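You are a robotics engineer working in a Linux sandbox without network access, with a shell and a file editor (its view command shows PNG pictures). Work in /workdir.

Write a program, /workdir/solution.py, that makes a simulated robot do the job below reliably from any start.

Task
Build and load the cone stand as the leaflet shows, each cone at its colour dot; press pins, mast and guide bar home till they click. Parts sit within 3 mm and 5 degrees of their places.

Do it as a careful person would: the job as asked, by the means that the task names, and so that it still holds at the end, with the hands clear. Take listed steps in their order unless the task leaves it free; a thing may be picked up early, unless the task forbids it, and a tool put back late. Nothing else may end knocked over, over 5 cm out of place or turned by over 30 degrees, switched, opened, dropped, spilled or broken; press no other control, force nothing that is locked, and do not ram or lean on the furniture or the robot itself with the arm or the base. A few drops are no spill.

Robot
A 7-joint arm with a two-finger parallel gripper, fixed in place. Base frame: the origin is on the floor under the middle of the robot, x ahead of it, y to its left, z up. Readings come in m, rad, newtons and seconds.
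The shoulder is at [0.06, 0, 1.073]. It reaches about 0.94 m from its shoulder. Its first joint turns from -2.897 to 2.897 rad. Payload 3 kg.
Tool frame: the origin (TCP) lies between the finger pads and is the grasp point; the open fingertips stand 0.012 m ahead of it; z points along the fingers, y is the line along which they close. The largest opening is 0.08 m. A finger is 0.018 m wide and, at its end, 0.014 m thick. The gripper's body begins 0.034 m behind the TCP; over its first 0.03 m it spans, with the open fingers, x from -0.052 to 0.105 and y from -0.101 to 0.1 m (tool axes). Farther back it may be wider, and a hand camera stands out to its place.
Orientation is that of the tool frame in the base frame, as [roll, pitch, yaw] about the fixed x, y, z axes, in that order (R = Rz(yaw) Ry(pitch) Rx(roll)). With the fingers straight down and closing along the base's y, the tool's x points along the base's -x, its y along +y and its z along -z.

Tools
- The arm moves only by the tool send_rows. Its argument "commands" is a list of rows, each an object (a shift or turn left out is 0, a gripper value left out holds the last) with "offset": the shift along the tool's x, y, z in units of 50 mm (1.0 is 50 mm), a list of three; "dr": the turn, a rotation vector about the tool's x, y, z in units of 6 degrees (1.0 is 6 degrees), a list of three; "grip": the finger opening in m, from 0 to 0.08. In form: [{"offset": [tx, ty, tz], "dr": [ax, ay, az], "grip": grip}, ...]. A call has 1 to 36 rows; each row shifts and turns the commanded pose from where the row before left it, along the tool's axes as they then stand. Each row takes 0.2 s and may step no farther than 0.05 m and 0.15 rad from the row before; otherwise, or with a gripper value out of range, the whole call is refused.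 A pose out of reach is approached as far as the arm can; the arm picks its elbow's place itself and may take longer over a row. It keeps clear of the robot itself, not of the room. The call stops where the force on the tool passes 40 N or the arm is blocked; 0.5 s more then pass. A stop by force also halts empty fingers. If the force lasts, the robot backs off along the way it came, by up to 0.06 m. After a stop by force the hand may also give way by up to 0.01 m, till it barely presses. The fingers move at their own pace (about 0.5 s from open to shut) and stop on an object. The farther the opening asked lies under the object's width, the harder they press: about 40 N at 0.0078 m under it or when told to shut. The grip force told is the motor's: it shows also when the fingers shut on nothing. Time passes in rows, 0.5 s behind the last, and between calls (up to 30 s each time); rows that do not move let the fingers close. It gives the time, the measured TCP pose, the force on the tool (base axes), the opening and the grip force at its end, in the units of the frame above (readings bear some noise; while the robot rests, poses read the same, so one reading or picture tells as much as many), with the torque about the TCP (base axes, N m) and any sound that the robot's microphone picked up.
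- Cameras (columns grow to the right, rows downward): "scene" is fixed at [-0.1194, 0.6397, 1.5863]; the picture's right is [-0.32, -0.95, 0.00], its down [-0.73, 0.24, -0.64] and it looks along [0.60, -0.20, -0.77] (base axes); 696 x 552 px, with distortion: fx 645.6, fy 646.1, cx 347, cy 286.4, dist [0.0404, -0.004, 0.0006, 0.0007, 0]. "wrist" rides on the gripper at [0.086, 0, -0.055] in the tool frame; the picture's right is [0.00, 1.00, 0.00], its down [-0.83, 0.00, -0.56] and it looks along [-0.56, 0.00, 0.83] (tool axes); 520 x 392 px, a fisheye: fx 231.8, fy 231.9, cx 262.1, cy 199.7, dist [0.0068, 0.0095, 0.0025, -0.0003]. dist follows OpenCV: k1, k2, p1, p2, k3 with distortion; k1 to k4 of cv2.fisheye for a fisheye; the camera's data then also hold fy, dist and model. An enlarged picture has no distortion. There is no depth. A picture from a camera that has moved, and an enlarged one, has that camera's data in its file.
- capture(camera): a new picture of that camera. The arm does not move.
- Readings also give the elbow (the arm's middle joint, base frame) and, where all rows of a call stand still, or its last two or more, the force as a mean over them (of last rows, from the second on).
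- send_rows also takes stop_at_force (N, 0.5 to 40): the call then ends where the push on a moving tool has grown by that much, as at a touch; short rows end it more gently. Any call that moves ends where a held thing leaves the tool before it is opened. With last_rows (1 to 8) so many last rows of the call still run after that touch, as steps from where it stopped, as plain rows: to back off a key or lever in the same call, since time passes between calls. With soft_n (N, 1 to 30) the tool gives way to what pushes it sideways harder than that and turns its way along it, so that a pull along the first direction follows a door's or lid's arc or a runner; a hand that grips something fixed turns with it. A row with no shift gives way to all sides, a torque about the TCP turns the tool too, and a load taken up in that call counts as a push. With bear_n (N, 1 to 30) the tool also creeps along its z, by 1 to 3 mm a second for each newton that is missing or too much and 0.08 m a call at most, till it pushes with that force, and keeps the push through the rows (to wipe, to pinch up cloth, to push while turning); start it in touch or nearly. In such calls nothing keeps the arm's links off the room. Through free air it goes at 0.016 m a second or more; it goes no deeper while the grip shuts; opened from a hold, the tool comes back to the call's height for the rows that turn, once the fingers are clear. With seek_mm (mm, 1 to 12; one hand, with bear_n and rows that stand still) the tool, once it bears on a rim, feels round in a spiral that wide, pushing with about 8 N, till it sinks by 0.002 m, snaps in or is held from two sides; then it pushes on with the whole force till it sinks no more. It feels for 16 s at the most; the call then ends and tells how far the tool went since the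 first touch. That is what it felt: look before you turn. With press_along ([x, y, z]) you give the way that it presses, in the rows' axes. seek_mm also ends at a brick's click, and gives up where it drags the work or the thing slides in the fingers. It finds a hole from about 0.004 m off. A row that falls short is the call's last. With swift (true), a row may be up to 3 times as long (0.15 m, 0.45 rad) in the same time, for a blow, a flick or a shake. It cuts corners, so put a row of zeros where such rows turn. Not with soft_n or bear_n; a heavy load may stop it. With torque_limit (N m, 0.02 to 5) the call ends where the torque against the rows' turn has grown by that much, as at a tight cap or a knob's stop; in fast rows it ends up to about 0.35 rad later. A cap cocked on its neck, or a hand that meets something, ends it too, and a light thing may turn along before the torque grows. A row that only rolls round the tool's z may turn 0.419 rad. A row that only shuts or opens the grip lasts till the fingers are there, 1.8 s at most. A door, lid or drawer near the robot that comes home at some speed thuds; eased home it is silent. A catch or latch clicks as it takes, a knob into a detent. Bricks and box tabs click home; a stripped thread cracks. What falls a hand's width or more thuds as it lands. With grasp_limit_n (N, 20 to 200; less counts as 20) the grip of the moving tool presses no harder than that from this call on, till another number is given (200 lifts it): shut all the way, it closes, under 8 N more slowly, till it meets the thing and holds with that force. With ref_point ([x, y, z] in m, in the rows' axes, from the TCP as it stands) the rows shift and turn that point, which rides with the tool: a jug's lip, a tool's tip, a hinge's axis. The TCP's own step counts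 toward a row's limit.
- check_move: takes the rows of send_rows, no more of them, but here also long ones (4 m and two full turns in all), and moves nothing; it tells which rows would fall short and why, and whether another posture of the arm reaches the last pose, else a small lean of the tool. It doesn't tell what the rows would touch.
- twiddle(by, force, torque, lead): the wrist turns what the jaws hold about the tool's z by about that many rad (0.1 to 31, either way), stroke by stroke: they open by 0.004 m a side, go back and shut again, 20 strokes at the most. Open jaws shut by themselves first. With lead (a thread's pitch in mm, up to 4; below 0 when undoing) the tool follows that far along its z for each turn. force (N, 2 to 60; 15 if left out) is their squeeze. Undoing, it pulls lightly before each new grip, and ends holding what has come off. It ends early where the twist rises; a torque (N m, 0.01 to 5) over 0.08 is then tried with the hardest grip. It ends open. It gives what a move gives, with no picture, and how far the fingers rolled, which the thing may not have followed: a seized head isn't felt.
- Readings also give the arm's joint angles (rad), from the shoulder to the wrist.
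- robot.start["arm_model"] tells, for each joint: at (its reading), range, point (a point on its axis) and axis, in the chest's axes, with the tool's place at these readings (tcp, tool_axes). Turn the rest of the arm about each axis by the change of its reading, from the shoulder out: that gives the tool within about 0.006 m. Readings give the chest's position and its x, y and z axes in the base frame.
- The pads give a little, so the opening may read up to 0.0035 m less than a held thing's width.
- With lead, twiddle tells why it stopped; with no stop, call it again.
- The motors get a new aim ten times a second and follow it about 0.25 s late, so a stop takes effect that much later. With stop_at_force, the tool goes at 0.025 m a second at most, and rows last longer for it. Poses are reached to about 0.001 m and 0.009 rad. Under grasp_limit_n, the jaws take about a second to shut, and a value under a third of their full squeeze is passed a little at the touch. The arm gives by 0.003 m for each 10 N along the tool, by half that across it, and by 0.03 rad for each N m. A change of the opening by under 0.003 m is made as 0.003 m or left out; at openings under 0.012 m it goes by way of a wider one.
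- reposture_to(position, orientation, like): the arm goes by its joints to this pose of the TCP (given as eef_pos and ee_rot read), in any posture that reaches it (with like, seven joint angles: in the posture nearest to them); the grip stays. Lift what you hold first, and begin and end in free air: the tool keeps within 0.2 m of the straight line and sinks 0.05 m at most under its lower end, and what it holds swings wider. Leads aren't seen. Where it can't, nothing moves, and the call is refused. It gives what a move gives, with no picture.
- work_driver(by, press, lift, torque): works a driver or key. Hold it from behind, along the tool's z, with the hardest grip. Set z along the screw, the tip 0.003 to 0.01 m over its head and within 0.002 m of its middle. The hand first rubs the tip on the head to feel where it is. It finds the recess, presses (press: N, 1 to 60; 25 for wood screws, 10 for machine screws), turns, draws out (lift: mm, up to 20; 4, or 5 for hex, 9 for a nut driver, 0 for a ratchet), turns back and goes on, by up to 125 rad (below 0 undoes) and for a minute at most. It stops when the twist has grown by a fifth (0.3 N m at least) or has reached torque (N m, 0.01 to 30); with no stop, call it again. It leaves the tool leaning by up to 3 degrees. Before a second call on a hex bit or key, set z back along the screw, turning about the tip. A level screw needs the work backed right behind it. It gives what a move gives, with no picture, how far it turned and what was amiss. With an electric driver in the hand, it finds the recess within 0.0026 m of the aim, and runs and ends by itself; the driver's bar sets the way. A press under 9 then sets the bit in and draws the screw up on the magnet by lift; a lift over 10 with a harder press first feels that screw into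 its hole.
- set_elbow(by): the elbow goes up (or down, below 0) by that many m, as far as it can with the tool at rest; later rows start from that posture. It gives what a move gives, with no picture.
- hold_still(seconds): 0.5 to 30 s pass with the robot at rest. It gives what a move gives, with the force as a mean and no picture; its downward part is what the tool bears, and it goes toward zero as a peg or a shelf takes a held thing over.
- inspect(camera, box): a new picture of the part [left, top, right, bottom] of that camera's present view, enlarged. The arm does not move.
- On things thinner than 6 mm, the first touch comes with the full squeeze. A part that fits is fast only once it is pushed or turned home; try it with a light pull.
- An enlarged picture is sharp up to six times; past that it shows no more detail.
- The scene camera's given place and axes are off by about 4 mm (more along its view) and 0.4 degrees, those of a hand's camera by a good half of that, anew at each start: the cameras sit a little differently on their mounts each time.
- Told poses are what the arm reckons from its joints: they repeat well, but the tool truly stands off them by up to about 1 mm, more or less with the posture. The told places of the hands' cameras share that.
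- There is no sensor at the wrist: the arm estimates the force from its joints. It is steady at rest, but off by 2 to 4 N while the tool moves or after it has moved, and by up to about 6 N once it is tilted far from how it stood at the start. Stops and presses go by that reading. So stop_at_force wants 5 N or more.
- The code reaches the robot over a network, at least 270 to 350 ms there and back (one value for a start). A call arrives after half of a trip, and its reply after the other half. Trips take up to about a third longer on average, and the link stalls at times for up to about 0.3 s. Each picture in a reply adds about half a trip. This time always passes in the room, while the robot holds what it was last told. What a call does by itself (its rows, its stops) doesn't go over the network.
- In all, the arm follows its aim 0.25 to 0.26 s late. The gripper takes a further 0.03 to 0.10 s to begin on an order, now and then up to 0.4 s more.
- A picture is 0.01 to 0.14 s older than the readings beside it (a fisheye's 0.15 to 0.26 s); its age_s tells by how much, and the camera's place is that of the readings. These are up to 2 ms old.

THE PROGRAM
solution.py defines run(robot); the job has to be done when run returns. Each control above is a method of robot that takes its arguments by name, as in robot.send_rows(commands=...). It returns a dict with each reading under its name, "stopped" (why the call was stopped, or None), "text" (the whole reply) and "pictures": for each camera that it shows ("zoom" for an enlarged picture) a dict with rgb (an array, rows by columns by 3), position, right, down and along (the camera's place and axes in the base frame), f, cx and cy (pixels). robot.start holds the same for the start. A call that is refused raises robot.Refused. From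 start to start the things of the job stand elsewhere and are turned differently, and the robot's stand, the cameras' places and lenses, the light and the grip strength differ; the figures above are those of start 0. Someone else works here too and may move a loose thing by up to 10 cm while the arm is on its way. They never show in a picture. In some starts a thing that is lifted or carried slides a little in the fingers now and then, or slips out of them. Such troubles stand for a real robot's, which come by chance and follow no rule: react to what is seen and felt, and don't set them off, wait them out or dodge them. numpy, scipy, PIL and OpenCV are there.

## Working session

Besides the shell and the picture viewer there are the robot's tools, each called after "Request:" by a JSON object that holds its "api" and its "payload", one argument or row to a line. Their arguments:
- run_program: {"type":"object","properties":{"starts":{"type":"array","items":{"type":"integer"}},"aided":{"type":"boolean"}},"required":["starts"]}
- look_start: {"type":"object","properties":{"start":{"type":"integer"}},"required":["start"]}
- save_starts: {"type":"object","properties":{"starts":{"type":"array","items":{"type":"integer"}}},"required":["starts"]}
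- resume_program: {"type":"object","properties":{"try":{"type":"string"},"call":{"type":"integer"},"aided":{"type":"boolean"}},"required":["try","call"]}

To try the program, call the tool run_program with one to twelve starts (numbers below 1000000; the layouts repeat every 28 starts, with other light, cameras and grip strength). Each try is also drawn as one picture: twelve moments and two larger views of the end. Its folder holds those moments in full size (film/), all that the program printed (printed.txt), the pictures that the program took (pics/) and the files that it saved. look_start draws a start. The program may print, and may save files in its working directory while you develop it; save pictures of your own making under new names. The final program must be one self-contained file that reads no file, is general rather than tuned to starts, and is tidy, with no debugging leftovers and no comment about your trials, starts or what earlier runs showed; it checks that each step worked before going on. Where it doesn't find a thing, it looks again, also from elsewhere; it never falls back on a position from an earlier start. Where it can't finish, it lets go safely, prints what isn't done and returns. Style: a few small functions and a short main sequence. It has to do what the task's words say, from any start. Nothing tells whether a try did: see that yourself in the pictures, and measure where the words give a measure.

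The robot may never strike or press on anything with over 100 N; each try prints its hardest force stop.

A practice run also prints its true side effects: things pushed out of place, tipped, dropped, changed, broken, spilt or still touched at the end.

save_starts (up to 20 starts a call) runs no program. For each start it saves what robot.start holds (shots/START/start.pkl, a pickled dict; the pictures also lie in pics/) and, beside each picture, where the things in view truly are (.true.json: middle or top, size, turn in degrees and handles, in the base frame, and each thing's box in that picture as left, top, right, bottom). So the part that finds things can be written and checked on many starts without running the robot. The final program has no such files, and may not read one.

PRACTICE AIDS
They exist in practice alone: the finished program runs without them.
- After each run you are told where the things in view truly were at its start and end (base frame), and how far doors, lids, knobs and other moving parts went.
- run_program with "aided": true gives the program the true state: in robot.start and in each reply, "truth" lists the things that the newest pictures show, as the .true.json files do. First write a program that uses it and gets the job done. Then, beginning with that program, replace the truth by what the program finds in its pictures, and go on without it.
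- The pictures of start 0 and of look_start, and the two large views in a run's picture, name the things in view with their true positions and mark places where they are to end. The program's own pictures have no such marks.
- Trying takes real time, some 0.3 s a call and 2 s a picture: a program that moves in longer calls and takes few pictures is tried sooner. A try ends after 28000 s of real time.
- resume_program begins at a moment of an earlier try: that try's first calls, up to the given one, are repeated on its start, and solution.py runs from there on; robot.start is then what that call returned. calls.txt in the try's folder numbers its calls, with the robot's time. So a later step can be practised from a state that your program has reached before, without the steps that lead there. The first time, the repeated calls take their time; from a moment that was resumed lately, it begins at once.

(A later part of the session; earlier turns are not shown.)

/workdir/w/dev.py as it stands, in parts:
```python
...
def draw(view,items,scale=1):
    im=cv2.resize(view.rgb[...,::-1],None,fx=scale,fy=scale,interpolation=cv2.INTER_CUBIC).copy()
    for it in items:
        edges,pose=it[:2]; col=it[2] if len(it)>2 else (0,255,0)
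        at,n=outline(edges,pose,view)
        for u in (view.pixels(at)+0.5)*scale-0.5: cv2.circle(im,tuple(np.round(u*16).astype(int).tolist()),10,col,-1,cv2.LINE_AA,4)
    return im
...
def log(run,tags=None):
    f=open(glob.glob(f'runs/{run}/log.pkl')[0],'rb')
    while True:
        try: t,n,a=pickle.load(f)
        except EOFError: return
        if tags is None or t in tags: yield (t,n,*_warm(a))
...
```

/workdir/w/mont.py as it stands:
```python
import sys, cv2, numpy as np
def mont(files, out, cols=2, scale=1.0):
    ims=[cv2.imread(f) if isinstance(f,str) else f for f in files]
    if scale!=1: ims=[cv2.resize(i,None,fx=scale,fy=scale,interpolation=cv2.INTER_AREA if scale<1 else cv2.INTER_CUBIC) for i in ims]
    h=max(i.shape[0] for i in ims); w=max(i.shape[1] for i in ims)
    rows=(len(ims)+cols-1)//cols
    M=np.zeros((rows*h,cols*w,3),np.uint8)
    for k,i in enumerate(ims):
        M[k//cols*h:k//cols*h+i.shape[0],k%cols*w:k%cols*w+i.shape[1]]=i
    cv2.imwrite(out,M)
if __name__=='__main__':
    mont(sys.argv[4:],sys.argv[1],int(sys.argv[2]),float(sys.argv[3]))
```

```bash
cd /workdir && cat src/70_survey.py src/85_bench.py
```

```text
# ---------------------------------------------------------------- finding things on the table

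def tints(view, base):
    """A picture's colours in the terms of COLOURS."""
    logs = np.log(view.blurred(0.7) + 8)
    board = view.pixels(base(grid(np.arange(-0.38, 0.38, 0.01), np.arange(-0.14, 0.16, 0.01), [BOARD])))
    logs -= np.median(sample(logs, board[None])[0, view.shows(board)], axis=0)
    return logs @ np.array([[1, -1, 0], [0, -1, 1], [1 / 3, 1 / 3, 1 / 3]], "f4").T


def novelty(now, before):
    """How surely each pixel has changed between the tints of two pictures from one place."""
    around = np.ones((3, 3))
    change = np.maximum(np.maximum(now - cv2.dilate(before, around), cv2.erode(before, around) - now), 0)
    return cv2.GaussianBlur(np.minimum(np.linalg.norm(change * np.float32([12, 12, 6]), axis=-1), 1), (0, 0), 0.8)


def streaks(tint):
    """How clearly and which way a picture is streaked at each pixel: a vector at twice the angle of the slope."""
    y, x = np.gradient(tint[..., 2])
    across, diagonal, total = (cv2.GaussianBlur(one, (0, 0), 1.5) for one in (x * x - y * y, 2 * x * y, x * x + y * y))
    return np.dstack([across, diagonal]) / (total[..., None] + 0.05 ** 2)


class Volume:
    """The space over the table, and how each cell of it looks in pictures from several sides."""
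    CELL, CORNER, SIZE = 5 * MM, np.array([-0.56, -0.24, TABLE]), (240, 130, 28)

    def __init__(self, base, views, before=()):
        self.base, self.views, self.tints = base, views, [tints(view, base) for view in views]
        self.changes = [novelty(now, then) for now, then in zip(self.tints, before)]
        self.cells = self.CORNER + self.CELL * np.moveaxis(np.indices(self.SIZE), 0, -1)
        points = base(self.cells.reshape(self.SIZE[0], -1, 3))
        self.pixels = [view.pixels(points).astype("f4") for view in views]
        self.weights = np.float32([view.shows(pixels) * 0.3 / np.linalg.norm(points - view.pose.p, axis=-1)
                                   for view, pixels in zip(views, self.pixels)]).reshape(-1, *self.SIZE)

    def votes(self, images):
        return np.reshape([sample(*pair) for pair in zip(images, self.pixels)], self.weights.shape) * (self.weights > 0)

    def poll(self, images, doubt=0.3):
        return (self.votes(images) * self.weights).sum(0) / (doubt + self.weights.sum(0))

    def likeness(self, colour):
        middle, tolerance = np.float32(COLOURS[colour])
        return [np.exp(-0.7 * np.square(np.square((tint - middle) / tolerance)).sum(-1)) for tint in self.tints]

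    def search(self, like, inside, outside, rests, least):
        """Poses, best first, that put the points `inside` on high values of `like` and those `outside` on low ones."""
        like = np.pad(np.moveaxis(like, 2, 0), ((0, 0), (60, 60), (60, 60)), "edge")

        def mean_at(points):
            index = np.round((points - Z * TABLE) / self.CELL).astype(int) + (60, 60, 0)
            return sum(like[np.clip(k, 0, len(like) - 1), i:i + self.SIZE[0], j:j + self.SIZE[1]]
                       for i, j, k in index) / len(index)

        worth = np.array([mean_at(rest(inside)) - mean_at(rest(outside)) for rest in rests])
        best = worth.max(0)
        peaks = np.argwhere((best == ndimage.maximum_filter(best, 9)) & (best > least))
        return [self.base @ rests[worth[:, i, j].argmax()].shifted(self.cells[i, j, 0] * (1, 1, 0))
                for i, j in sorted(peaks, key=lambda peak: -best[tuple(peak)])]

    def guesses(self, kind, count, levels=(BOARD, TABLE)):
        """Where parts of a kind seem to stand or lie, going by their colour."""
        like, yaws = self.poll(self.likeness(kind.colour)), [turn(Z * a * DEG) for a in range(0, 360, 10)]
        if kind is BAR:
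            along, top = np.arange(-0.125, 0.126, 0.01), [0.025]
            inside = grid(along, [0], top)
            outside = np.r_[grid(along, (-0.015, 0.015), top), grid([-0.14, 0.14] * 8, [0], top)]
            ways = [[Pose(Z * z, turn(Z * a * DEG)) for z in levels for a in range(0, 180, 4)]]
            like, count = like * (np.abs(self.cells[..., :2]) > (0.17, 0.055)).any(-1), 1
        else:
            some = np.random.default_rng(0).choice(len(kind.shape.at), 80)
            at, outward = kind.shape.at[some], unit(kind.shape.face_a + kind.shape.face_b)[some]
            inside, outside = at - 3 * MM * outward, at + 10 * MM * outward
            lying = [Pose(Z * (z + kind.width / 2), R @ turn(X * np.pi / 2)) @ Pose(-Z * kind.length / 2)
                     for z in levels for R in yaws]
            ways = [[Pose(Z * z) for z in levels], lying][:1 if kind is PAD else 2]
        return [Part(kind, pose) for rests in ways for pose in self.search(like, inside, outside, rests, 0.12)[:count]]

    def newness(self, part):
        """How much the pictures have changed where they show a part."""
        return np.mean([sample(change, view.pixels(part.skin[None, ::5])) for change, view in zip(self.changes, self.views)])

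    def best_line(self, images, length, relief):
        """The middle and way of the line that runs along most streaks, of those that lie or lean on the relief."""
        def worth(lines):
            total, witnesses = 0, 3
            for view, image in zip(self.views, images):
                pixels = view.pixels(lines)
                x, y = np.moveaxis(unit(np.diff(pixels, axis=1)), -1, 0)
                seen = sample(image, (pixels[:, 1:] + pixels[:, :-1]) / 2)
                total += seen[..., 0] * (y * y - x * x) - seen[..., 1] * 2 * x * y
                witnesses += view.shows(pixels[:, 1:])
            sunk = TABLE - self.base.inv(lines)[..., 2].min(1)
            afloat = -np.minimum(relief.lift(lines[:, :7], 8 * MM), relief.lift(lines[:, 6:], 8 * MM)) - 25 * MM
            return np.sqrt(np.maximum(total, 0) / witnesses).mean(1) - 4 * np.maximum([sunk, afloat], 0).sum(0)

        random = np.random.default_rng(0)
        odds = self.poll([np.linalg.norm(image, axis=-1) for image in images], 1).astype(float).ravel() ** 4 + 1e-12
        middles = self.base(random.choice(self.cells.reshape(-1, 3), 10000, p=odds / odds.sum()))
        ways = unit(random.normal(size=middles.shape) * (1, 1, 0.5))
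        for scale in np.geomspace(10, 1, 30) * MM:
            across, along, sway = random.normal(size=(3, 2, *ways.shape)) * scale
            middles = np.concatenate([middles, *(middles + across / 2 + ways * along[..., :1] * 2)])
            ways = np.concatenate([ways, *unit(ways + sway * 2 / length)])
            order = np.argsort(-worth(middles[:, None] + ways[:, None] * np.linspace(-0.5, 0.5, 13)[:, None] * length))
            best = order[np.sort(np.unique(np.round(middles[order] / 0.012), axis=0, return_index=True)[1])[:500]]
            middles, ways = middles[best], ways[best]
        return middles[0], ways[0]

    def rods(self, kind, relief):
        """Where thin parts of a kind seem to lie, best first, going by the streaks that are new and not yet accounted for."""
        images = [streaks(tint) * (change * (view.hidden == 0))[..., None]
                  for tint, change, view in zip(self.tints, self.changes, self.views)]
        for _ in range(8):
            middle, way = self.best_line(images, np.ptp(kind.shape.skin @ kind.long_way), relief)
            rod = Part(kind, Pose(middle, heading(way)) @ Pose(Z * kind.length / 2, heading(kind.long_way)).inv)
            for view, image in zip(self.views, images):
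                cv2.polylines(image, [view.pixels(rod.core).astype("i4")], False, 0, 10)
            yield rod

    def cones_by_dots(self):
        """The kinds of cone in the order of the coloured dots."""
        white = np.array(COLOURS["white"][0])
        seen = np.median([sample(tint, view.pixels(self.base(DOTS))[None])[0] for view, tint in zip(self.views, self.tints)], 0)
        return max(itertools.permutations(CONES), key=lambda order: (
            unit((seen - white)[:, :2]) * unit(([COLOURS[kind.colour][0] for kind in order] - white)[:, :2])).sum())

    def furniture(self):
        """Points on top of the leaflet and the basket, which are found by how they cover the table."""
        x, y = np.moveaxis(self.cells[..., 0, :2], -1, 0)
        covered = (1 - self.votes(self.likeness("table")).max(0)[..., 0]) * ((np.abs(x) > 0.395) | (y > 0.175)) * (y > 0)
        basket = covered * (self.poll(self.likeness("green"))[..., :16].max(2) > 0.4) > 0.5
        basket = ndimage.binary_opening(ndimage.binary_closing(basket, iterations=3), np.ones((12, 12)))
        tops = self.cells[basket, 0][:, None] + block((-4, 4), (-4, 4), (99, 100), 2)
        rests = [Pose(Z * TABLE, turn(Z * a * DEG)) for a in range(-30, 31, 2)]
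        along = np.arange(-0.2, 0.21, 0.01)
        leaflet = self.search((covered * ~basket * (np.abs(x) < 0.4))[..., None], grid(along, (0.008, 0.03), [0]),
                              np.r_[grid(along, [-0.008], [0]), grid((-0.22, 0.22), (0.01, 0.02, 0.03, 0.04), [0])],
                              rests, 0.25)
        sheet = block((-215, 215), (0, 305), (0, 1), 1.5) @ turn(X * 60 * DEG).T
        return np.concatenate([self.base(tops.reshape(-1, 3)), *(pose(sheet) for pose in leaflet[:1])])


def jolted(part, random):
    """Another pose in which a part would look much the same."""
    kind, size = part.kind, np.linalg.norm(part.skin - part.middle, axis=1).max()
    sway, slide = {HOLDER: (0.8, 6), BAR: (0.01, 18)}.get(kind, (9 * MM / size, 6))
    if not kind.round:
        eyelets = random.choice([-1, 0, 0, 0, 0, 1]) * (kind is BAR)
        part = part.moved(part.along * eyelets * (HOLES[1] - HOLES[0])[0], part.along * random.uniform(0, 2 * np.pi))
    elif random.random() < 0.5:
        part = part.flipped
    return part.moved((random.normal(size=3) * 3 + part.along * random.normal() * slide) * MM, random.normal(size=3) * sway)


def recognise(guess, views, sure):
    """The part that fits best near a guess, and how well.  The tries end once the fit is `sure`."""
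    random, bar = np.random.default_rng(0), guess.kind is BAR
    best = refit(guess, views, (4, 4), (1 if bar else 5, 6), 0.4 * MM)
    for number in range(150 if bar and best[1] > 0.15 else 30):
        if best[1] >= sure:
            break
        other = jolted((guess, best[0], best[0])[number % 3], random)
        best = likelier([best, refit(other, views, (4, 4), (2, 2) if bar else (10, 10), 0.4 * MM)], views)
    return best


def convincing(part, quality):
    return quality > (0.1 if part.kind is BAR else 0.13)


def find(homes, guesses, views, ground):
    """The parts that fit the wide pictures well near their homes or the guesses, best first."""
    found = [refit(home, views, (1.5, 0.3), (0.5, 1), 0.4 * MM) for home in homes]
    for guess in guesses:
        if not any(quality > 0.2 + 0.1 * (part.kind is HOLDER) and same_place(part, guess) for part, quality in found):
            found.append(recognise(guess, views, 0))
            if guess.kind is HOLDER and found[-1][1] > 0.1:
                found.append(recognise(found[-1][0], views, 0.33))
    return apart(levelled(part, ground.base) for part, quality in sorted(found, key=lambda one: -one[1])
                 if convincing(part, quality) and ground.lift(part.skin, 2 * MM) > -6 * MM)


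def levelled(part, base):
    """A part that all but stands or lies on the base, the board, the table or a peg is taken to do so."""
    part = max(part.ends, key=lambda end: end.pose.axis[2])
    kind, axis = part.kind, part.pose.axis
    R = heading(axis) if kind.round else part.pose.R
    rest = axis * (1, 1, 0) if kind.sunk else Z
    if angle(axis, rest) < 4 * DEG:
        R = swing(axis, rest) @ R
    part = Part(kind, Pose(part.middle, R) @ Pose(-Z * kind.length / 2))
    gaps = np.array([0, BOARD, TABLE, *PEGS[:kind is PAD, 2]]) - base.inv(part.skin)[:, 2].min()
    gap = min(gaps, key=abs)
    return Part(kind, part.pose.shifted(Z * gap)) if abs(gap) < 4 * MM and (part.lying or not kind.sunk) else part


def same_place(a, b):
    return a.kind is b.kind and np.linalg.norm(a.middle - b.middle) < 0.03


def coincide(a, b):
    """Whether two finds may be one thing.  A stretch of a long thin part can pass for a shorter one."""
    return same_place(a, b) or a.kind.thin and b.kind.thin and np.median(cKDTree(b.core).query(a.core)[0]) < 8 * MM


def apart(parts):
    """The parts, without those that are in the place of an earlier one."""
    kept = []
    for part in parts:
        if not any(same_place(part, other) for other in kept):
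            kept.append(part)
    return kept


# ---------------------------------------------------------------- keeping track of the table

# Places over the base from which the whole board is seen: x and y in mm, and the hand's yaw and tilt in degrees.
STATIONS = [(-150, 20, 15, 0), (-280, -90, 65, 0), (-90, -100, 90, 10), (100, -110, 90, 20), (290, -90, 115, 0),
            (150, 20, 200, 0)]
PERCH = Pose((0, -0.13, 0.3), facing(90 * DEG))
COUNTS = {PIN: 4, PAD: 4, HOLDER: 4, **dict.fromkeys(CONES, 1), MAST: 1, BAR: 1}
HOMES = {PIN: RACK, PAD: PEGS, MAST: [STAND]}


class Bench:
    """Knows where the base, the loose and the fitted parts and the furniture are, and steers the arm among them."""

    def __init__(self, robot):
        self.arm, self.loose, self.furniture = Arm(robot), [], np.zeros((0, 3))
        self.base = self.stations = self.posts = self.first_sight = None
        self.leaflet, self.fitted = [], {}  # all jobs in order, each a kind of part and its post, and the parts fitted
        self.load = self.origin = None  # what the fingers hold, in the tool's frame, and the pose where they took it
        self.suspects = []  # where the part in work may be if something goes wrong
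        self.bumps = []  # points where the fingers have met something unforeseen

    @property
    def jobs(self):
        return [job for job in self.leaflet if job not in self.fitted]

    @property
    def parts(self):
        return [*self.loose, *self.fitted.values()]

    def relief(self, planned=(), without=()):
        parts = [*planned, *(part for part in self.parts if part not in without)]
        points = [self.base(FIXTURES), self.furniture, *self.bumps, *(part.skin for part in parts)]
        return Relief(self.base, np.concatenate(points))

    def target(self, kind, post):
        """A part as it is to end on a post: one of the holes or the socket.  A cone does not lean with its pin."""
        post = self.posts[post]
        return Part(kind, Pose(post.p, self.base.R if kind in CONES else post.R) @ Pose(Z * kind.seat))

    def missing(self, kind):
        return COUNTS[kind] - sum(part.kind is kind for part in self.parts)

    def possible(self, part):
        """Whether a part can be there: neither beyond the table's edge nor in the leaflet or the basket."""
        buried = Relief(self.base, self.furniture).lift(part.skin, 0)
        return self.base.inv(part.middle)[1] > TABLE_EDGE and buried < 12 * MM

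    def travel(self, goal, **options):
        """Loads are carried low; the empty hand stays over the height of any loose part.  Felt can seem lost and not be."""
        arm = self.arm
        body, floor = (np.r_[hand(arm.opening), self.load.skin], TABLE) if self.load else (hand(0.08), 0.1)
        if arm.askew and not self.load and arm.go(*route(arm.joints, self.relief(), arm.pose, self.base @ PERCH, body, floor)):
            arm.straighten()
        for _ in range(4):
            if arm.go(*route(arm.joints, self.relief(), arm.pose, goal, body, floor), **options):
                return
            if not (self.load and "left the tool" in str(arm.reading["stopped"]) and arm.holds(self.load.kind)):
                break
        raise Trouble("the arm was stopped on its way")

    def side_looks(self, part, pose):
        """Close pictures of a part from beside a tool pose.  They add what one line of sight does not tell."""
        sides = [pose @ Pose(Y * side) for side in (-0.07, 0.07)]
        station = best_pose(self.arm.joints, self.relief([part]), sides, hand(0.08) + 15 * MM * Z, 0.1).pose
        if station is None:
            return []
        self.travel(station)
        return self.arm.looks(part)

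    def tour(self):
        for station in self.stations:
            self.travel(station, grip=0.08)
            yield

    def measure(self, guess):
        """Measure the base and the camera's mount from several sides; the wide pictures, or None if it is not there."""
        self.base, sightings, views = guess, [], []
        self.stations = [guess @ Pose(np.array([x, y, 250]) * MM, facing(yaw * DEG, tilt * DEG))
                         for x, y, yaw, tilt in STATIONS]
        for _ in self.tour():
            views.append(self.arm.look())
            close = self.arm.look(guess(grid((-0.14, 0.14), (-0.05, 0.02), [0])))
            sightings += [(close, found[1]) for found in [find_marks(close, guess.p[2])] if found]
        if len(sightings) < 3:
            return None
        self.base, self.arm.mount, error = measure_base(guess, sightings)
        note("base", self.base.p * 1e3, len(sightings), error * 1e3)
        for view in views:
            view.pose = view.told.nudged(self.arm.mount)
        return views if error < 1.5 * MM else None

    def take_stock(self):
        """Find the base, the furniture and the parts, and list the jobs."""
        views = next(filter(None, map(self.measure, base_guesses(self.arm))), None)
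        if not views:
            raise Trouble("the base is not to be found")
        keep("survey", views, self.base)
        volume, ground = Volume(self.base, views), self.relief()
        self.furniture, self.first_sight = volume.furniture(), volume.tints
        self.posts = [self.base @ Pose(place) for place in (*HOLES, SOCKET)]
        self.leaflet = [(kind, post) for kinds in ([PIN] * 4, [PAD] * 4, [HOLDER] * 4, volume.cones_by_dots())
                        for post, kind in enumerate(kinds)] + [(MAST, 4), (BAR, 4)]
        for kind, count in COUNTS.items():
            homes = [Part(kind, self.base @ Pose(home)) for home in HOMES.get(kind, [])]
            guesses = volume.guesses(kind, count + 1) if kind.colour else []
            self.loose += list(filter(self.possible, find(homes, guesses, views, ground)))[:count]
        note("stock", *map(tell, self.loose))
        if any(map(self.missing, COUNTS)):
            self.search()

    def strike_off(self, views):
        """Forget the parts that are in doubt or that wide pictures no longer show where they were, and return them."""
        def quality(part):
            return refit(part, views, (1.5, 1), (1, 1), 0.4 * MM)[1]

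        gone = [part for part in self.loose if part not in self.suspects and not convincing(part, quality(part))]
        self.loose = [part for part in self.loose if part not in self.suspects + gone]
        topmost = {post: (kind, post) for kind, post in self.fitted}.values()
        pulled = [job for job in topmost if job[0].sunk and quality(self.fitted[job]) < 0.09]
        return self.suspects + gone + [self.fitted.pop(job) for job in pulled]

    def search(self):
        """Look over the table again, and then closely at each place where a missing part may be."""
        views = [self.arm.look() for _ in self.tour()]
        keep("survey", views, self.base, self.loose, list(self.fitted.values()), self.suspects)
        guesses = self.strike_off(views)
        for view, part in itertools.product(views, self.parts):
            view.hide(part.skin)
        volume = Volume(self.base, views, self.first_sight)
        for kind in filter(self.missing, COUNTS):
            count = self.missing(kind) + 2
            more = volume.rods(kind, self.relief()) if kind.thin else volume.guesses(kind, count, (0, BOARD, TABLE))
            guesses += itertools.islice(filter(self.possible, more), count if kind.thin else None)
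        close = zip(*[[self.arm.look(guess.skin) for guess in guesses] for _ in self.tour()])
        close = list(close)
        keep("close", guesses, close)
        found = [(*recognise(guess, views, guess.kind.sure), views) for guess, views in zip(guesses, close)]
        found = [(self.trust(part, quality, volume), end_for_end(part, views)) for part, quality, views in found]
        note("found", *[f"\n      {tell(guess)} -> {tell(part)} {quality:.2f}" for guess, (quality, part) in zip(guesses, found)])
        for trust, part in sorted(found, key=lambda one: -one[0]):
            if part.kind is MAST:  # its ends look alike, but when it topples its foot stays near where it was
                was = next(guess for guess in guesses if guess.kind is MAST).pose.p
                part = min(part, part.flipped, key=lambda end: np.linalg.norm(end.pose.p - was))
            known = any(coincide(part, other) for other in self.parts)
            if trust > 0.3 * part.kind.clear and self.missing(part.kind) and self.possible(part) and not known:
                self.loose.append(levelled(part, self.base))

    def trust(self, part, quality, volume):
        """Any straight edge can pass for a thin part: the bar has to fit well, a fallen rod to be new and rest on something."""
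        if part.kind is BAR:
            return quality - 0.22
        if not part.kind.thin or abs(part.pose.axis[2]) > 0.995:
            return quality
        buried = Relief(self.base, self.base(FIXTURES)).lift(part.middle[None], 0) > 2 * MM
        resting = not buried and self.relief().lift(part.core, 0) > -part.kind.width - MM
        return 1.2 * quality * volume.newness(part) * resting
```

```bash
cd /workdir && cat w/dev.py w/t90.py w/t94.py w/t38.py w/t34.py w/inj.py w/dbg.py w/mkres.py; ls runs | tail -30
```

```text
import glob,pickle,sys,json,time
sys.path.insert(0,'/workdir/w')
from mont import mont
for _f in sorted(glob.glob('/workdir/src/[0-9]*.py')): exec(compile(open(_f).read(),_f,'exec'))
np.set_printoptions(precision=4,suppress=True,linewidth=170)
def draw(view,items,scale=1):
    im=cv2.resize(view.rgb[...,::-1],None,fx=scale,fy=scale,interpolation=cv2.INTER_CUBIC).copy()
    for it in items:
        edges,pose=it[:2]; col=it[2] if len(it)>2 else (0,255,0)
        at,n=outline(edges,pose,view)
        for u in (view.pixels(at)+0.5)*scale-0.5: cv2.circle(im,tuple(np.round(u*16).astype(int).tolist()),10,col,-1,cv2.LINE_AA,4)
    return im
def thaw(d):
    v=View.__new__(View); v.__dict__.update(d); v.told=Pose(*d['told']); v.pose=v.told; v.blurs={}; return v
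def survey(n,run='009'):
    D=pickle.load(open(f'runs/{run}_start{n}/log.pkl','rb'))
    V={t:thaw(d) for t,d,w in D['log']}; guess=Pose(*D['base'])
    S=[(v,m[1]) for t,v in V.items() if t.startswith('base') for m in [find_marks(v,0.77)] if m]
    base,mount,err=measure_base(guess,S)
    for v in V.values():
        v.pose=v.told.nudged(mount)
        if v.model=='fisheye':
            r,c=np.indices(v.hidden.shape); v.hidden[np.hypot(c-v.centre[0],r-v.centre[1])>1.08*v.f[0]]=1
        for b in [PALM,*fingers(0.08)]: v.hide((v.told@LENS.inv)(b))
    return V,base,mount,err,S
def truth(n):
    T=json.load(open(f'shots/{n%28}/pics/000_scene.true.json'))['things']+json.load(open(f'shots/{n%28}/pics/000_wrist.true.json'))['things']
    return list({tuple(t['centre']):t for t in T}.values())
KINDS={k.name:k for k in COUNTS}
def note(*a): print(*a)
def keep(*a): pass
BASE=[None]
def tell(p): return p.kind.name[:4].strip()+'(%.0f,%.0f,%.0f|%.0f^%.0f)'%(*BASE[0].inv(p.middle)*1e3,angle(p.pose.axis,Z)/DEG,np.arctan2(*(BASE[0].R.T@p.pose.R@p.kind.long_way)[1::-1])/DEG)
def _warm(x):
    t,d=x
    if t=='view':
        v=View.__new__(View); v.__dict__.update(d); v.told=Pose(*d['told']); v.pose=Pose(*d['pose']); v.rgb=cv2.imdecode(d['rgb'],1); v.hidden=np.unpackbits(d['hidden'])[:d['shape'][0]*d['shape'][1]].reshape(d['shape']); v.blurs={}; return v
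    if t=='pose': return Pose(*d)
    if t=='part': return Part(KINDS[d[0]],Pose(*d[1:]))
    if t=='list': return [_warm(y) for y in d]
    return d
def log(run,tags=None):
    f=open(glob.glob(f'runs/{run}/log.pkl')[0],'rb')
    while True:
        try: t,n,a=pickle.load(f)
        except EOFError: return
        if tags is None or t in tags: yield (t,n,*_warm(a))
def realign(old,view):
    """an old picture as if taken from the place of a new one (for logs whose stations differ)"""
    rows, cols = np.indices(view.hidden.shape)
    flat=(np.stack([cols,rows],-1)-view.centre)/view.f
    t=np.linalg.norm(flat,axis=-1,keepdims=True)
    ray=np.concatenate([np.sinc(t/np.pi)*flat,np.cos(t)],-1)@view.pose.R.T
    pts=view.pose.p+ray*np.clip((0.76-view.pose.p[2])/np.minimum(ray[...,2:],-0.2),0,1)
    return lambda im: sample(im,np.stack([cols,rows],-1)+old.pixels(pts)-view.pixels(pts))
def true_at(run,n,base):
    T={}
    for t,m,s in log(run,['truth']):
        if n-13<=m<=n:
            for th in eval(s): T[th['name'],tuple(np.round(np.array(th['centre'])/0.004))]=th
    return [(th['name'],base.inv(th['centre'])*1e3,th.get('tilt')) for th in T.values()]
def fitted_at(run,n): return [b for t,m,v,a,b in log(run,['check']) if m<=n]
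exec(open('w/dev.py').read())
def state(run,n):
    for t,m,*a in log(run,['state']):
        if m>=n: return a
def load_view(run,n,mount,opening):
    f=glob.glob(f'runs/{run}/pics/{n:03d}_*.png')[0]; d=json.load(open(f[:-4]+'.json')); d['rgb']=cv2.imread(f)[...,::-1].copy()
    v=View(d,mount); tool=v.told@LENS.inv
    for body in [PALM,*fingers(opening)]: v.hide(tool(body))
    return v,tool
if __name__=='__main__':
    loose,fitted,jobs,posts,mount,base,*_=state('052_start199',407); BASE[0]=base
    ims=[]
    for a in (456,466,471):
        V=[load_view('051_start199',n,mount,0.008) for n in (a,a+1)]; tool=V[0][1]; V=[v for v,_ in V]
        print('tool',base.inv(tool.p)*1e3,Rotation.from_matrix(base.R.T@tool.R@facing(np.pi).T).as_rotvec()/DEG)
        R=[]
        for dz in (-12,-8,-4,0,4,8):
            load=Pose(Z*(0.198+dz*MM),turn(Y*np.pi)); pose=tool@load
            p,q=fit(MAST_SHAPE,pose,V,tool,(1.5,.5,3),(.3,2.5,.5),tries=8)
            R.append((p,q)); l=tool.inv@p
            print('  ',dz,round(q,3),'foot',base.inv(p.p)*1e3,'in tool',l.p*1e3,'top',l(Z*.21)*1e3)
        p=fittest(R)[0]
        ims+=[draw(v,[(MAST_SHAPE,p)]) for v in V]
    mont(ims,'w/a.png',3)
import sys; sys.argv=sys.argv[:1]
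exec(open('w/t38.py').read())
exec(open('w/t90.py').read().split("if __name__")[0].split('\n',1)[1])
b=restored('052_start199',407); base=b.base; mount=b.arm.mount
for pics in ((665,673,674),(700,706,712,718,724,732)):
    V=[load_view('051_start199',n,mount,0.08)[0] for n in pics]
    g=Part(MAST,base@Pose((.085,.165,-.018),heading(np.array([-1,.15,0])))@Pose(-Z*.105))
    p,q=recognise(g,V,0.6); p,q=recognise(p,V,0.6); print(tell(p),q,base.inv(p.pose.p)*1e3,base.inv(p.pose(Z*.21))*1e3)
    pickle.dump((p.pose.p,p.pose.R),open('w/mast199.pkl','wb'))
    b=restored('052_start199',407)
    b.loose=[x for x in b.loose if x.kind is not MAST]+[levelled(p,base)]; LOG.clear(); t0=time.time()
    print(finish(b),'%.0fs'%(time.time()-t0),*['\n    '+l for l in LOG])
# offline: plan on from a logged state
exec(open('w/t33.py').read())
def _jobs(b,fitted,jobs):
    K={k.name:k for k in COUNTS}; b.fitted={(p.kind,min(range(5),key=lambda i:np.linalg.norm(b.target(p.kind,i).middle-p.middle))):p for p in fitted}
    rank=lambda j:[PIN.shape is j[0].shape,j[0] is PAD,j[0] is HOLDER,j[0] in CONES,j[0] is MAST,j[0] is BAR].index(True)
    b.leaflet=sorted(list(b.fitted)+[(K[k],i) for k,i in jobs],key=rank)
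def restored(run,call):
    class R: pass
    r=R(); st=next(log(run,['start'])); r.start=st[2]; b=Bench(r); b.furniture=st[3]
    S=[x for x in log(run,['state']) if x[1]==call][-1]
    b.loose,fitted,jobs,b.posts,b.arm.mount,b.base,b.stations,b.arm.offset,b.arm.pose,b.arm.clicked,b.suspects=S[2:]
    _jobs(b,fitted,jobs); BASE[0]=b.base
    return b
if sys.argv[0].endswith('t38.py'):
    b=restored(sys.argv[1],int(sys.argv[2])); t0=time.time(); print(*map(tell,b.loose)); print(finish(b),'%.0fs'%(time.time()-t0),*['\n    '+l for l in LOG])
# offline: random drops. t34.py KIND SEED COUNT
exec(open('w/t33.py').read())
name,seed,count=sys.argv[1],int(sys.argv[2]),int(sys.argv[3]); only=list(map(int,sys.argv[4:]))
def fits(b,rel,p,level):
    return rel.lift(p.skin,0)<0.8*MM and rel.lift(p.middle[None],0)>level-b.base.inv(p.middle)[2]-MM
res=[]
for i in only or range(count):
    rng=np.random.default_rng(seed*1000+i); n=rng.choice([28,29,30,31,33,36,37,40,41]); b=stocked(n)
    idx=[j for j,(k,_) in enumerate(b.jobs) if k.name.endswith(name)]; nth=rng.choice(idx)
    for k,post in b.jobs[:nth]:
        b.loose.remove([p for p in b.loose if p.kind is k][rng.integers(sum(p.kind is k for p in b.loose))]); b.fitted[k,post]=b.target(k,post)
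    kind=b.jobs[0][0]
    if kind in (*CONES,MAST,BAR):
        bar=[p for p in b.loose if p.kind is BAR][0]; bar.pose=b.base@Pose((.21,-.12,BOARD))
    old=[p for p in b.loose if p.kind is kind][0]; b.loose.remove(old); rel=b.relief(); tgt=b.target(*b.jobs[0])
    while True:
        t=rng.random(); c=b.base.inv(old.middle*t+tgt.middle*(1-t))+rng.normal(size=3)*0.035; level=rng.choice([0,BOARD,BOARD,TABLE]); yaw=rng.uniform(0,2*np.pi)
        if rng.random()<0.25: yaw=rng.choice([0,np.pi])+rng.normal()*0.02
        lean={HOLDER:98,**dict.fromkeys(CONES,94)}.get(kind,90)
        if kind is PAD or (kind is HOLDER and rng.random()<0.25): lean=rng.choice([0,180])
        R=turn(Z*yaw)@turn(Y*lean*DEG)
        if kind is MAST and rng.random()<.7: R=R@turn(Z*np.pi/2)
        if kind is BAR: R=turn(Z*yaw)@turn(X*rng.choice([97,-97])*DEG)
        p=Part(kind,b.base@Pose((*c[:2],0),R)@Pose(-Z*kind.length/2)); p.pose=p.pose.shifted(Z*(level-b.base.inv(p.skin)[:,2].min()))
        if not fits(b,rel,p,level) or b.base.inv(p.middle)[1]<-0.19: continue
        if kind.round and p.lying and rng.random()<0.6:
            way=unit(np.cross(Z,p.pose.axis))*rng.choice([-1,1])
            for _ in range(60):
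                q=Part(kind,p.pose.shifted(way*MM))
                if not fits(b,rel,q,level): break
                p=q
        break
    p=levelled(p,b.base); b.loose.append(p); LOG.clear(); t0=time.time(); s=tell(p)
    if os.environ.get('BARE'): b.loose=[x for x in b.loose if x.kind is kind]
    r=finish(b,len(b.jobs)-(idx[-1]-nth+1)); res.append(r=='ok')
    print(i,n,f'fitted {nth-idx[0]}',s,r[:40],'%.0fs'%(time.time()-t0),' ; '.join(l if only else l.split('|')[0][:4]+(l.split(' by')[1] if 'push' in l else '') for l in LOG),flush=True)
print(name,sum(res),'of',len(res))
_INJECT=dict(pin=0.1,pad=0.08,holder=0.08,cone=0.2,mast=0.7,bar=0.3); _MOST=3


import pickle, traceback
np.set_printoptions(precision=1,suppress=True,linewidth=200)
_N=[0]; _B=[None]; _DROP=[None]; _RNG=[None]; _LEFT=[0]
_INJECT={}; _MOST=0
def note(*a):
    with open('notes.txt','a') as f: print(f'[{_N[0]}]',*[round(x,4) if isinstance(x,float) else x for x in a],file=f)
def tell(p):
    b=_B[0].base
    return p.kind.name[:4].strip()+'(%.0f,%.0f,%.0f|%.0f^%.0f)'%(*b.inv(p.middle)*1e3,angle(p.pose.axis,Z)/DEG,np.arctan2(*(b.R.T@p.pose.R@p.kind.long_way)[1::-1])/DEG)
def _cold(x):
    if isinstance(x,View): return ('view',dict(x.__dict__,told=(x.told.p,x.told.R),pose=(x.pose.p,x.pose.R),blurs={},rgb=cv2.imencode('.png',x.rgb)[1],hidden=np.packbits(x.hidden),shape=x.hidden.shape))
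    if isinstance(x,Pose): return ('pose',(x.p,x.R))
    if isinstance(x,Part): return ('part',(x.kind.name,x.pose.p,x.pose.R))
    if isinstance(x,(list,tuple)): return ('list',[_cold(y) for y in x])
    return ('raw',x)
def keep(tag,*a):
    with open('log.pkl','ab') as f: pickle.dump((tag,_N[0],_cold(a)),f)
_init=Bench.__init__
def _new(s,r): _init(s,r); _B[0]=s
Bench.__init__=_new
_pick=pick
def pick(bench,part,grasp):
    _DROP[0]=None
    if not _pick(bench,part,grasp): return False
    if _LEFT[0]>0 and _RNG[0].random()<_INJECT.get(part.kind.name.split()[-1],0): _DROP[0]=int(_RNG[0].integers(2,12)); _LEFT[0]-=1
    return True
class _Spy:
    def __init__(s,r): s.r=r; s.start=r.start; s.Refused=r.Refused
    def __getattr__(s,name):
        def call(**k):
            drop=name=='send_rows' and _DROP[0] is not None
            if drop:
                rows=[dict(r) for r in k['commands']]; i=min(_DROP[0],len(rows)-1); _DROP[0]=None
                rows[i]['grip']=min(_B[0].arm.opening+0.014,0.08); k=dict(commands=rows[:i+2]); note('  INJECT',i,'of',len(rows))
            r=getattr(s.r,name)(**k); _N[0]+=1
            if drop: r=dict(r,stopped='injected',gripper_force=0.0)
            if r.get('stopped') and 'as was asked' not in r['stopped']: note('  STOPPED',r['stopped'][:200])
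            if r.get('heard'): note('  HEARD',r['heard'])
            for key in r:
                if 'reach' in key: note('  REACH',key,r[key])
            if 'joint angles' in r: keep('q',name,list(r['joint angles']),list(r['eef_pos']),list(r['ee_rot']),r['gripper_width'],r['gripper_force'],r['time_s'])
            if r.get('truth'): keep('truth',str(r['truth']))
            return r
        return call
_advance=advance
def advance(b):
    keep('state',b.loose,list(b.fitted.values()),[(k.name,i) for k,i in b.jobs],b.posts,b.arm.mount,b.base,b.stations,b.arm.offset,b.arm.pose,b.arm.clicked,b.suspects)
    return _advance(b)
_stock=Bench.take_stock
def _take(b):
    _stock(b); keep('start',{k:v for k,v in b.arm.robot.start.items() if k!='truth'},b.furniture)
Bench.take_stock=_take
_SEED=[0]
_run=run
def run(robot):
    _RNG[0]=np.random.default_rng(int(robot.start['pictures']['wrist']['rgb'].sum())+_SEED[0]); _LEFT[0]=_MOST
    try: _run(_Spy(robot))
    except Exception: print(traceback.format_exc()[-900:])
# mkres.py RUN [CALL 'python'] : list the states, or build a resume program
import sys,pickle,base64,zlib,subprocess
f=open(f'runs/{sys.argv[1]}/log.pkl','rb'); L={}; S=[]
while True:
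    try: t,n,a=pickle.load(f)
    except EOFError: break
    if t in('start','survey'): L.setdefault(t,a)
    if t=='state':
        S.append((n,len(a[1][2][1]),a[1][2][1][0][1][0][1][:4]))
        if len(sys.argv)>2 and n==int(sys.argv[2]): L[t]=a
if len(sys.argv)<3: print(*{n:f'{n}:{k}{c}' for n,c,k in S}.values()); sys.exit()
assert 'state' in L
open('w/_r.py','w').write(f"_CALL={sys.argv[2]}\n_BLOB={base64.b64encode(zlib.compress(pickle.dumps(L)))!r}\n"+(sys.argv[3] if len(sys.argv)>3 else '')+'\n')
subprocess.run(['./build.sh','w/dbg.py','w/res.py','w/_r.py'])
051_start199
051_start200
051_start202
051_start203
052_start197
052_start199
053_start199
054_start199
055_start204
055_start205
055_start206
055_start207
055_start208
055_start209
055_start224
055_start226
055_start229
055_start230
056_start225
056_start227
056_start228
056_start231
056_start232
056_start233
056_start234
056_start235
056_start236
056_start237
056_start252
056_start253
```

```bash
cd /workdir && grep -n "guide bar\|TROUBLE\|hand \|grip \|pick \|doubt\|END" runs/056_start234/printed.txt | tail -60 | cut -c1-260
```

```text
1:Stopped (guide bar: the arm was stopped on its way; it is not to be seen in the fingers; it is not in sight and within reach). Not fitted: guide bar
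```

```bash
cd /workdir && grep -n "" runs/056_start234/notes.txt | tail -75 | cut -c1-260; cat w/t33.py; cat w/res.py; cat w/show.py; python3 w/mkres.py 056_start234
```

```text
134:[280] down -1.1 of 0.0 [0.3 0.7] [0.4, -0.3, 3.9] False 135 11
135:[284] check q 0.62 [ 0.6 -0.2 -0.2] [-0.3  0.4 57.3]
136:[284] PICK red(-321,116,33|0^-171) cost 2.73 rise 0 131 30
137:[286] pick q 0.62 [ 0.6 -1.2 -0.4] 0.4961
138:[289] grip 0.0445 36.0 [ 0.4 -0.3  0.5]
139:[293] hand q 0.46 0.48 [ 0.2 -0.1 -0.3] [-0.2  1.  -0. ] [-0.9 -0.4 -0. ] 0.0445 36.3
140:[296]     settle 0.55 [ 0.2  0.2 -0. ]
141:[297] down -0.9 of 0.0 [-0.7 -0.2] [1.5, 0.7, 3.5] False 165 30
142:[301] check q 0.64 [ 0.  -0.7 -0.4] [-0.4  0.1 57.3]
143:[301] PICK mast(166,129,83|0^-128) cost 0.96 rise 0 89 10
144:[306] pick q 0.45 [-0.9  0.2 -0.2] 0.0911
145:[309] grip 0.012 35.8 [ 0.3 -0.1  0.2]
146:[312] hand q 0.48 0.48 [ 0.  -0.1  0.1] [-0.   0.2  0.1] [-0.1 -0.   0. ] 0.012 36.3
147:[314]     settle 0.45 [0.2 0.2 0. ]
148:[316] peck 0.0 1.0135 [1.1, 2.3, 3.0]
149:[316] down 1.0 of 0.0 [-0.1  0.2] [1.1, 2.3, 3.0] False 90 10
150:[317] press [ 0.3  0.1 -0.1] [0.1, -0.7, 7.4] False
151:[318] press [ 0.3  0.3 -0.2] [-1.5, -0.5, 12.2] False
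152:[319]   HEARD snap
153:[319] press [ 0.9  0.2 -1.1] [0.0, -0.4, 16.9] True
154:[327] check q 0.58 [-0.3  0.3 -0.1] [ 0.  -0.1 57.3]
155:[327] PICK guid(238,-89,-1|0^0) cost 0.19 rise 0 0 0
156:[330] doubt q 0.40
157:[334] pick q 0.34 [ 0.  -0.2  0.3] 0.8024
158:[337] grip 0.0152 36.6 [0.3 0.6 0.2]
159:[338]   STOPPED stopped in row 4: the held thing left the tool; the commanded pose is now the measured one
160:[338] TROUBLE the arm was stopped on its way
161:[388] found 
162:      guid(238,-89,-1|0^0) -> guid(238,-57,-15|102^1) 0.27 
163:      guid(-0,58,199|0^1) -> guid(86,51,194|88^-5) -0.01 
164:      guid(239,-54,-20|3^1) -> guid(238,-58,-15|102^1) 0.32 
165:      guid(28,-35,-22|1^-0) -> guid(10,-39,-20|29^-1) 0.02 
166:      guid(662,177,49|27^-131) -> guid(632,128,64|52^-140) 0.06
167:[388] PICK guid(238,-58,-16|102^1) cost 7.04 rise 12 86 34
168:[391] doubt q 0.35
169:[395] pick q 0.37 [0.4 0.1 0.3] 1.3475
170:[398] grip 0.0203 35.7 [ 0.3  0.6 -2.7]
171:[404] hand q 0.10 0.11 [-2.8 -0.2  2.4] [-2.8 -0.2  2.4] [0.3 0.1 0.3] 0.0191 36.2
172:[404] TROUBLE it is not to be seen in the fingers
173:[459] found 
174:      guid(238,-58,-16|102^1) -> guid(238,-59,-7|71^-5) 0.29 
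175:      guid(-240,0,-15|100^-90) -> guid(-234,-357,3|46^-88) -0.22 
176:      guid(242,-62,-6|3^-5) -> guid(238,-59,-7|71^-5) 0.29 
177:      guid(-388,-186,-21|2^-179) -> guid(-378,-190,-24|176^180) -0.07 
178:      guid(200,-147,-20|1^-180) -> guid(179,-152,-21|162^180) 0.03
179:[459] TROUBLE it is not in sight and within reach
180:[497] found 
181:      guid(238,-59,-8|71^-5) -> guid(238,-59,-7|71^-5) 0.29 
182:      guid(233,-61,-6|5^-5) -> guid(238,-59,-8|71^-5) 0.28 
183:      guid(621,231,81|32^29) -> guid(656,254,52|38^37) -0.02
184:[497] TROUBLE it is not in sight and within reach
185:[541] found 
186:      guid(238,-59,-8|71^-5) -> guid(237,-59,-7|71^-5) 0.29 
187:      guid(250,-60,-14|7^-4) -> guid(238,-59,-7|71^-5) 0.30 
188:      guid(26,-44,-0|0^-179) -> guid(27,-46,-4|24^179) 0.03 
189:      guid(223,-72,-23|2^176) -> guid(238,-59,-7|71^175) 0.29
190:[541] TROUBLE it is not in sight and within reach
191:[585] found 
192:      guid(238,-59,-8|71^-5) -> guid(237,-59,-8|71^-5) 0.28 
193:      guid(243,-62,-7|4^175) -> guid(238,-59,-8|71^175) 0.28 
194:      guid(23,-45,-1|0^-179) -> guid(148,-50,0|32^177) 0.06 
195:      guid(-270,-148,3|16^178) -> guid(-257,-144,-3|23^179) -0.02
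196:[585] TROUBLE it is not in sight and within reach
197:[617] found 
198:      guid(237,-59,-8|71^-5) -> guid(237,-59,-8|72^-5) 0.28 
199:      guid(244,-63,-5|4^-5) -> guid(238,-59,-8|71^-5) 0.28
200:[617] TROUBLE it is not in sight and within reach
201:[617] END Traceback (most recent call last):
202:  File "solution.py", line 1711, in run
203:    do_next_job(bench)
204:    ~~~~~~~~~~~^^^^^^^
205:  File "solution.py", line 1703, in do_next_job
206:    raise Trouble(f"{bench.jobs[0][0].name}: " + "; ".join(dict.fromkeys(troubles or ["it does not go home"])))
207:<run_path>.Trouble: guide bar: the arm was stopped on its way; it is not to be seen in the fingers; it is not in sight and within reach
208:
# offline: stock and the whole plan, with moves that always work
exec(open('w/dev.py').read())
import os
start=pickle.load(open('shots/0/start.pkl','rb')); LOG=[]
def fake(bench,part,grasp,seat):
    J=bench.arm.joints; rel=bench.relief(); g=grasp.pose
    route(J,rel,bench.arm.pose,g,hand(.08),0.1)
    end=min(part.ends,key=lambda e:np.linalg.norm(e.pose(Z*part.kind.grips[0][0])-g.p))
    load=squared(Part(part.kind,g.inv@end.pose)); bench.loose.remove(part); rel=bench.relief()
    r=plan_release(J,rel,load,seat)
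    if r.pose is None: raise Trouble('no room after squaring')
    route(J,rel,g,r.pose,np.r_[hand(part.kind.width),load.skin],TABLE); bench.arm.pose=r.pose
    d=lambda c:f'yaw{yaw_of((bench.base.inv@c.pose).R)/DEG:.0f} tilt{angle(c.pose.axis,-Z)/DEG:.0f} up{c.rise*1e3:.0f}'
    if grasp.cost>1.5 or not any(same_place(seat,bench.target(part.kind,i)) for i in range(5)): LOG.append(f'{tell(part)}->{tell(seat)} c{grasp.cost:.1f} {d(grasp)} | {d(r)}')
    bench.loose.append(Part(seat.kind,seat.pose)); bench.arm.clicked=np.linalg.norm(load.pose.inv.p[:2])<6*MM
fit_part=move_part=fake
def push(bench,part,start,end):
    shift=end.p-start.p
    LOG.append(f'push {tell(part)} by {np.round(bench.base.inv.R@shift*1e3)} yaw{yaw_of((bench.base.inv@start).R)/DEG:.0f} tilt{angle(start.axis,-Z)/DEG:.0f}')
    part.pose=part.pose.shifted(shift)
def _search(s): raise Trouble('search')
Bench.search=_search; Bench.travel=lambda s,g:None
note=lambda *a:None
def stocked(n):
    class R: pass
    r=R(); r.start=start; b=Bench(r); f=f'w/stock{n}.pkl'
    if not os.path.exists(f):
        V,base,mount,err,S=survey(n); vs=[V[f'fish{i}'] for i in range(6)]; BASE[0]=b.base=base
        b.measure=lambda g:vs; globals()['base_guesses']=lambda arm:[base]
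        b.take_stock()
        pickle.dump(((base.p,base.R),b.furniture,[(p.kind.name,p.pose.p,p.pose.R) for p in b.loose],[(k.name,i) for k,i in b.jobs]),open(f,'wb'))
    base,b.furniture,loose,jobs=pickle.load(open(f,'rb')); BASE[0]=b.base=Pose(*base)
    b.loose=[Part(KINDS[k],Pose(p,R)) for k,p,R in loose]; b.leaflet=[(KINDS[k],i) for k,i in jobs]; b.posts=[b.base@Pose(p) for p in (*HOLES,SOCKET)]
    return b
def finish(b,until=0):
    try:
        while len(b.jobs)>until:
            for _ in range(20):
                if advance(b): break
            else: return 'LOOP'
        return 'ok'
    except Trouble as t: return f'FAIL {b.jobs[0][0].name} {t}'
if __name__=='__main__' and sys.argv[0].endswith('t33.py'):
  for n in map(int,sys.argv[1:]):
    t0=time.time(); b=stocked(n); LOG.clear(); print(n,len(b.loose),[tell(p) for p in b.loose if not p.upright],finish(b),'%.0fs'%(time.time()-t0),*['\n    '+l for l in LOG],flush=True)

def _warm(x):
    t,d=x
    if t=='view':
        v=View.__new__(View); v.__dict__.update(d); v.told=Pose(*d['told']); v.pose=Pose(*d['pose']); v.rgb=cv2.imdecode(d['rgb'],1); v.hidden=np.unpackbits(d['hidden'])[:d['shape'][0]*d['shape'][1]].reshape(d['shape']); v.blurs={}; return v
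    if t=='pose': return Pose(*d)
    if t=='part': return Part({k.name:k for k in COUNTS}[d[0]],Pose(*d[1:]))
    if t=='list': return [_warm(y) for y in d]
    return d
def _jobs(b,fitted,jobs):
    K={k.name:k for k in COUNTS}; b.fitted={(p.kind,min(range(5),key=lambda i:np.linalg.norm(b.target(p.kind,i).middle-p.middle))):p for p in fitted}
    rank=lambda j:[PIN.shape is j[0].shape,j[0] is PAD,j[0] is HOLDER,j[0] in CONES,j[0] is MAST,j[0] is BAR].index(True)
    b.leaflet=sorted(list(b.fitted)+[(K[k],i) for k,i in jobs],key=rank)
def run(robot):
    import base64,zlib
    L={t:_warm(a) for t,a in pickle.loads(zlib.decompress(base64.b64decode(_BLOB))).items()}
    spy=_Spy(robot); spy.start=L['start'][0]; _N[0]=_CALL; _RNG[0]=np.random.default_rng(_SEED[0]); _LEFT[0]=_MOST
    def restore(b):
        b.loose,fitted,jobs,b.posts,b.arm.mount,b.base,b.stations,b.arm.offset,b.arm.pose,b.arm.clicked,b.suspects=L['state']
        _jobs(b,fitted,jobs); b.furniture=L['start'][1]
        views=L['survey'][0]; b.first_sight=[tints(v,b.base) for v in views]
        keep('survey',views,b.base); keep('start',*L['start'])
        b.arm.reading=robot.start if 'eef_pos' in robot.start else spy.hold_still(seconds=0.5)
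        _HOOK(b)
    Bench.take_stock=restore
    try: _run(spy)
    except SystemExit: pass
    except Exception: print(traceback.format_exc()[-900:])
def _HOOK(b): pass
# show.py RUN tags calls... : overlays (red = guess, green = fit)
exec(open('w/dev.py').read())
run,tags=sys.argv[1],sys.argv[2].split(','); calls=list(map(int,sys.argv[3:])); ims=[]
for t,n,vs,a,b in log(run,tags):
    if not calls or n in calls:
        im=draw(vs[0],[(a.kind.shape,a.pose,(0,0,255)),(b.kind.shape,b.pose)]); cv2.putText(im,f'{t} {n}',(5,20),0,0.7,(255,255,0),2); ims.append(im)
mont(ims,'w/a.png',3 if len(ims)<=6 else 4,1 if len(ims)<=6 else 0.8)
18:pin18 39:pin17 58:pin16 76:pin15 94:felt14 110:felt13 123:felt12 140:felt11 156:hold10 171:hold9 187:hold8 204:hold7 219:purp6 240:purp6 255:purp5 270:yell4 284:red 3 301:mast2 327:guid1 388:guid1 459:guid1 497:guid1 541:guid1 585:guid1 617:guid1
```

```bash
cd /workdir && cat > w/t100.py <<'E'
exec(open('w/dev.py').read())
run='056_start234'
ims=[]
for t,n,vs,a,b in log(run,['hand','pick']):
    if 388<n<410:
        for v in vs[:2]:
            im=draw(v,[(a.kind.shape,a.pose,(0,0,255)),(b.kind.shape,b.pose)]); cv2.putText(im,f'{t} {n}',(5,20),0,0.7,(255,255,0),2); ims.append(im)
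print(len(ims))
mont(ims,'w/a.png',3,0.8)
for t,n,s in log(run,['truth']):
    if 386<n<460:
        for th in eval(s):
            if 'guide' in th['name']: print(n,th)
E
python3 w/t100.py | cut -c1-330 | awk 'NR<16'
```

```text
6
```

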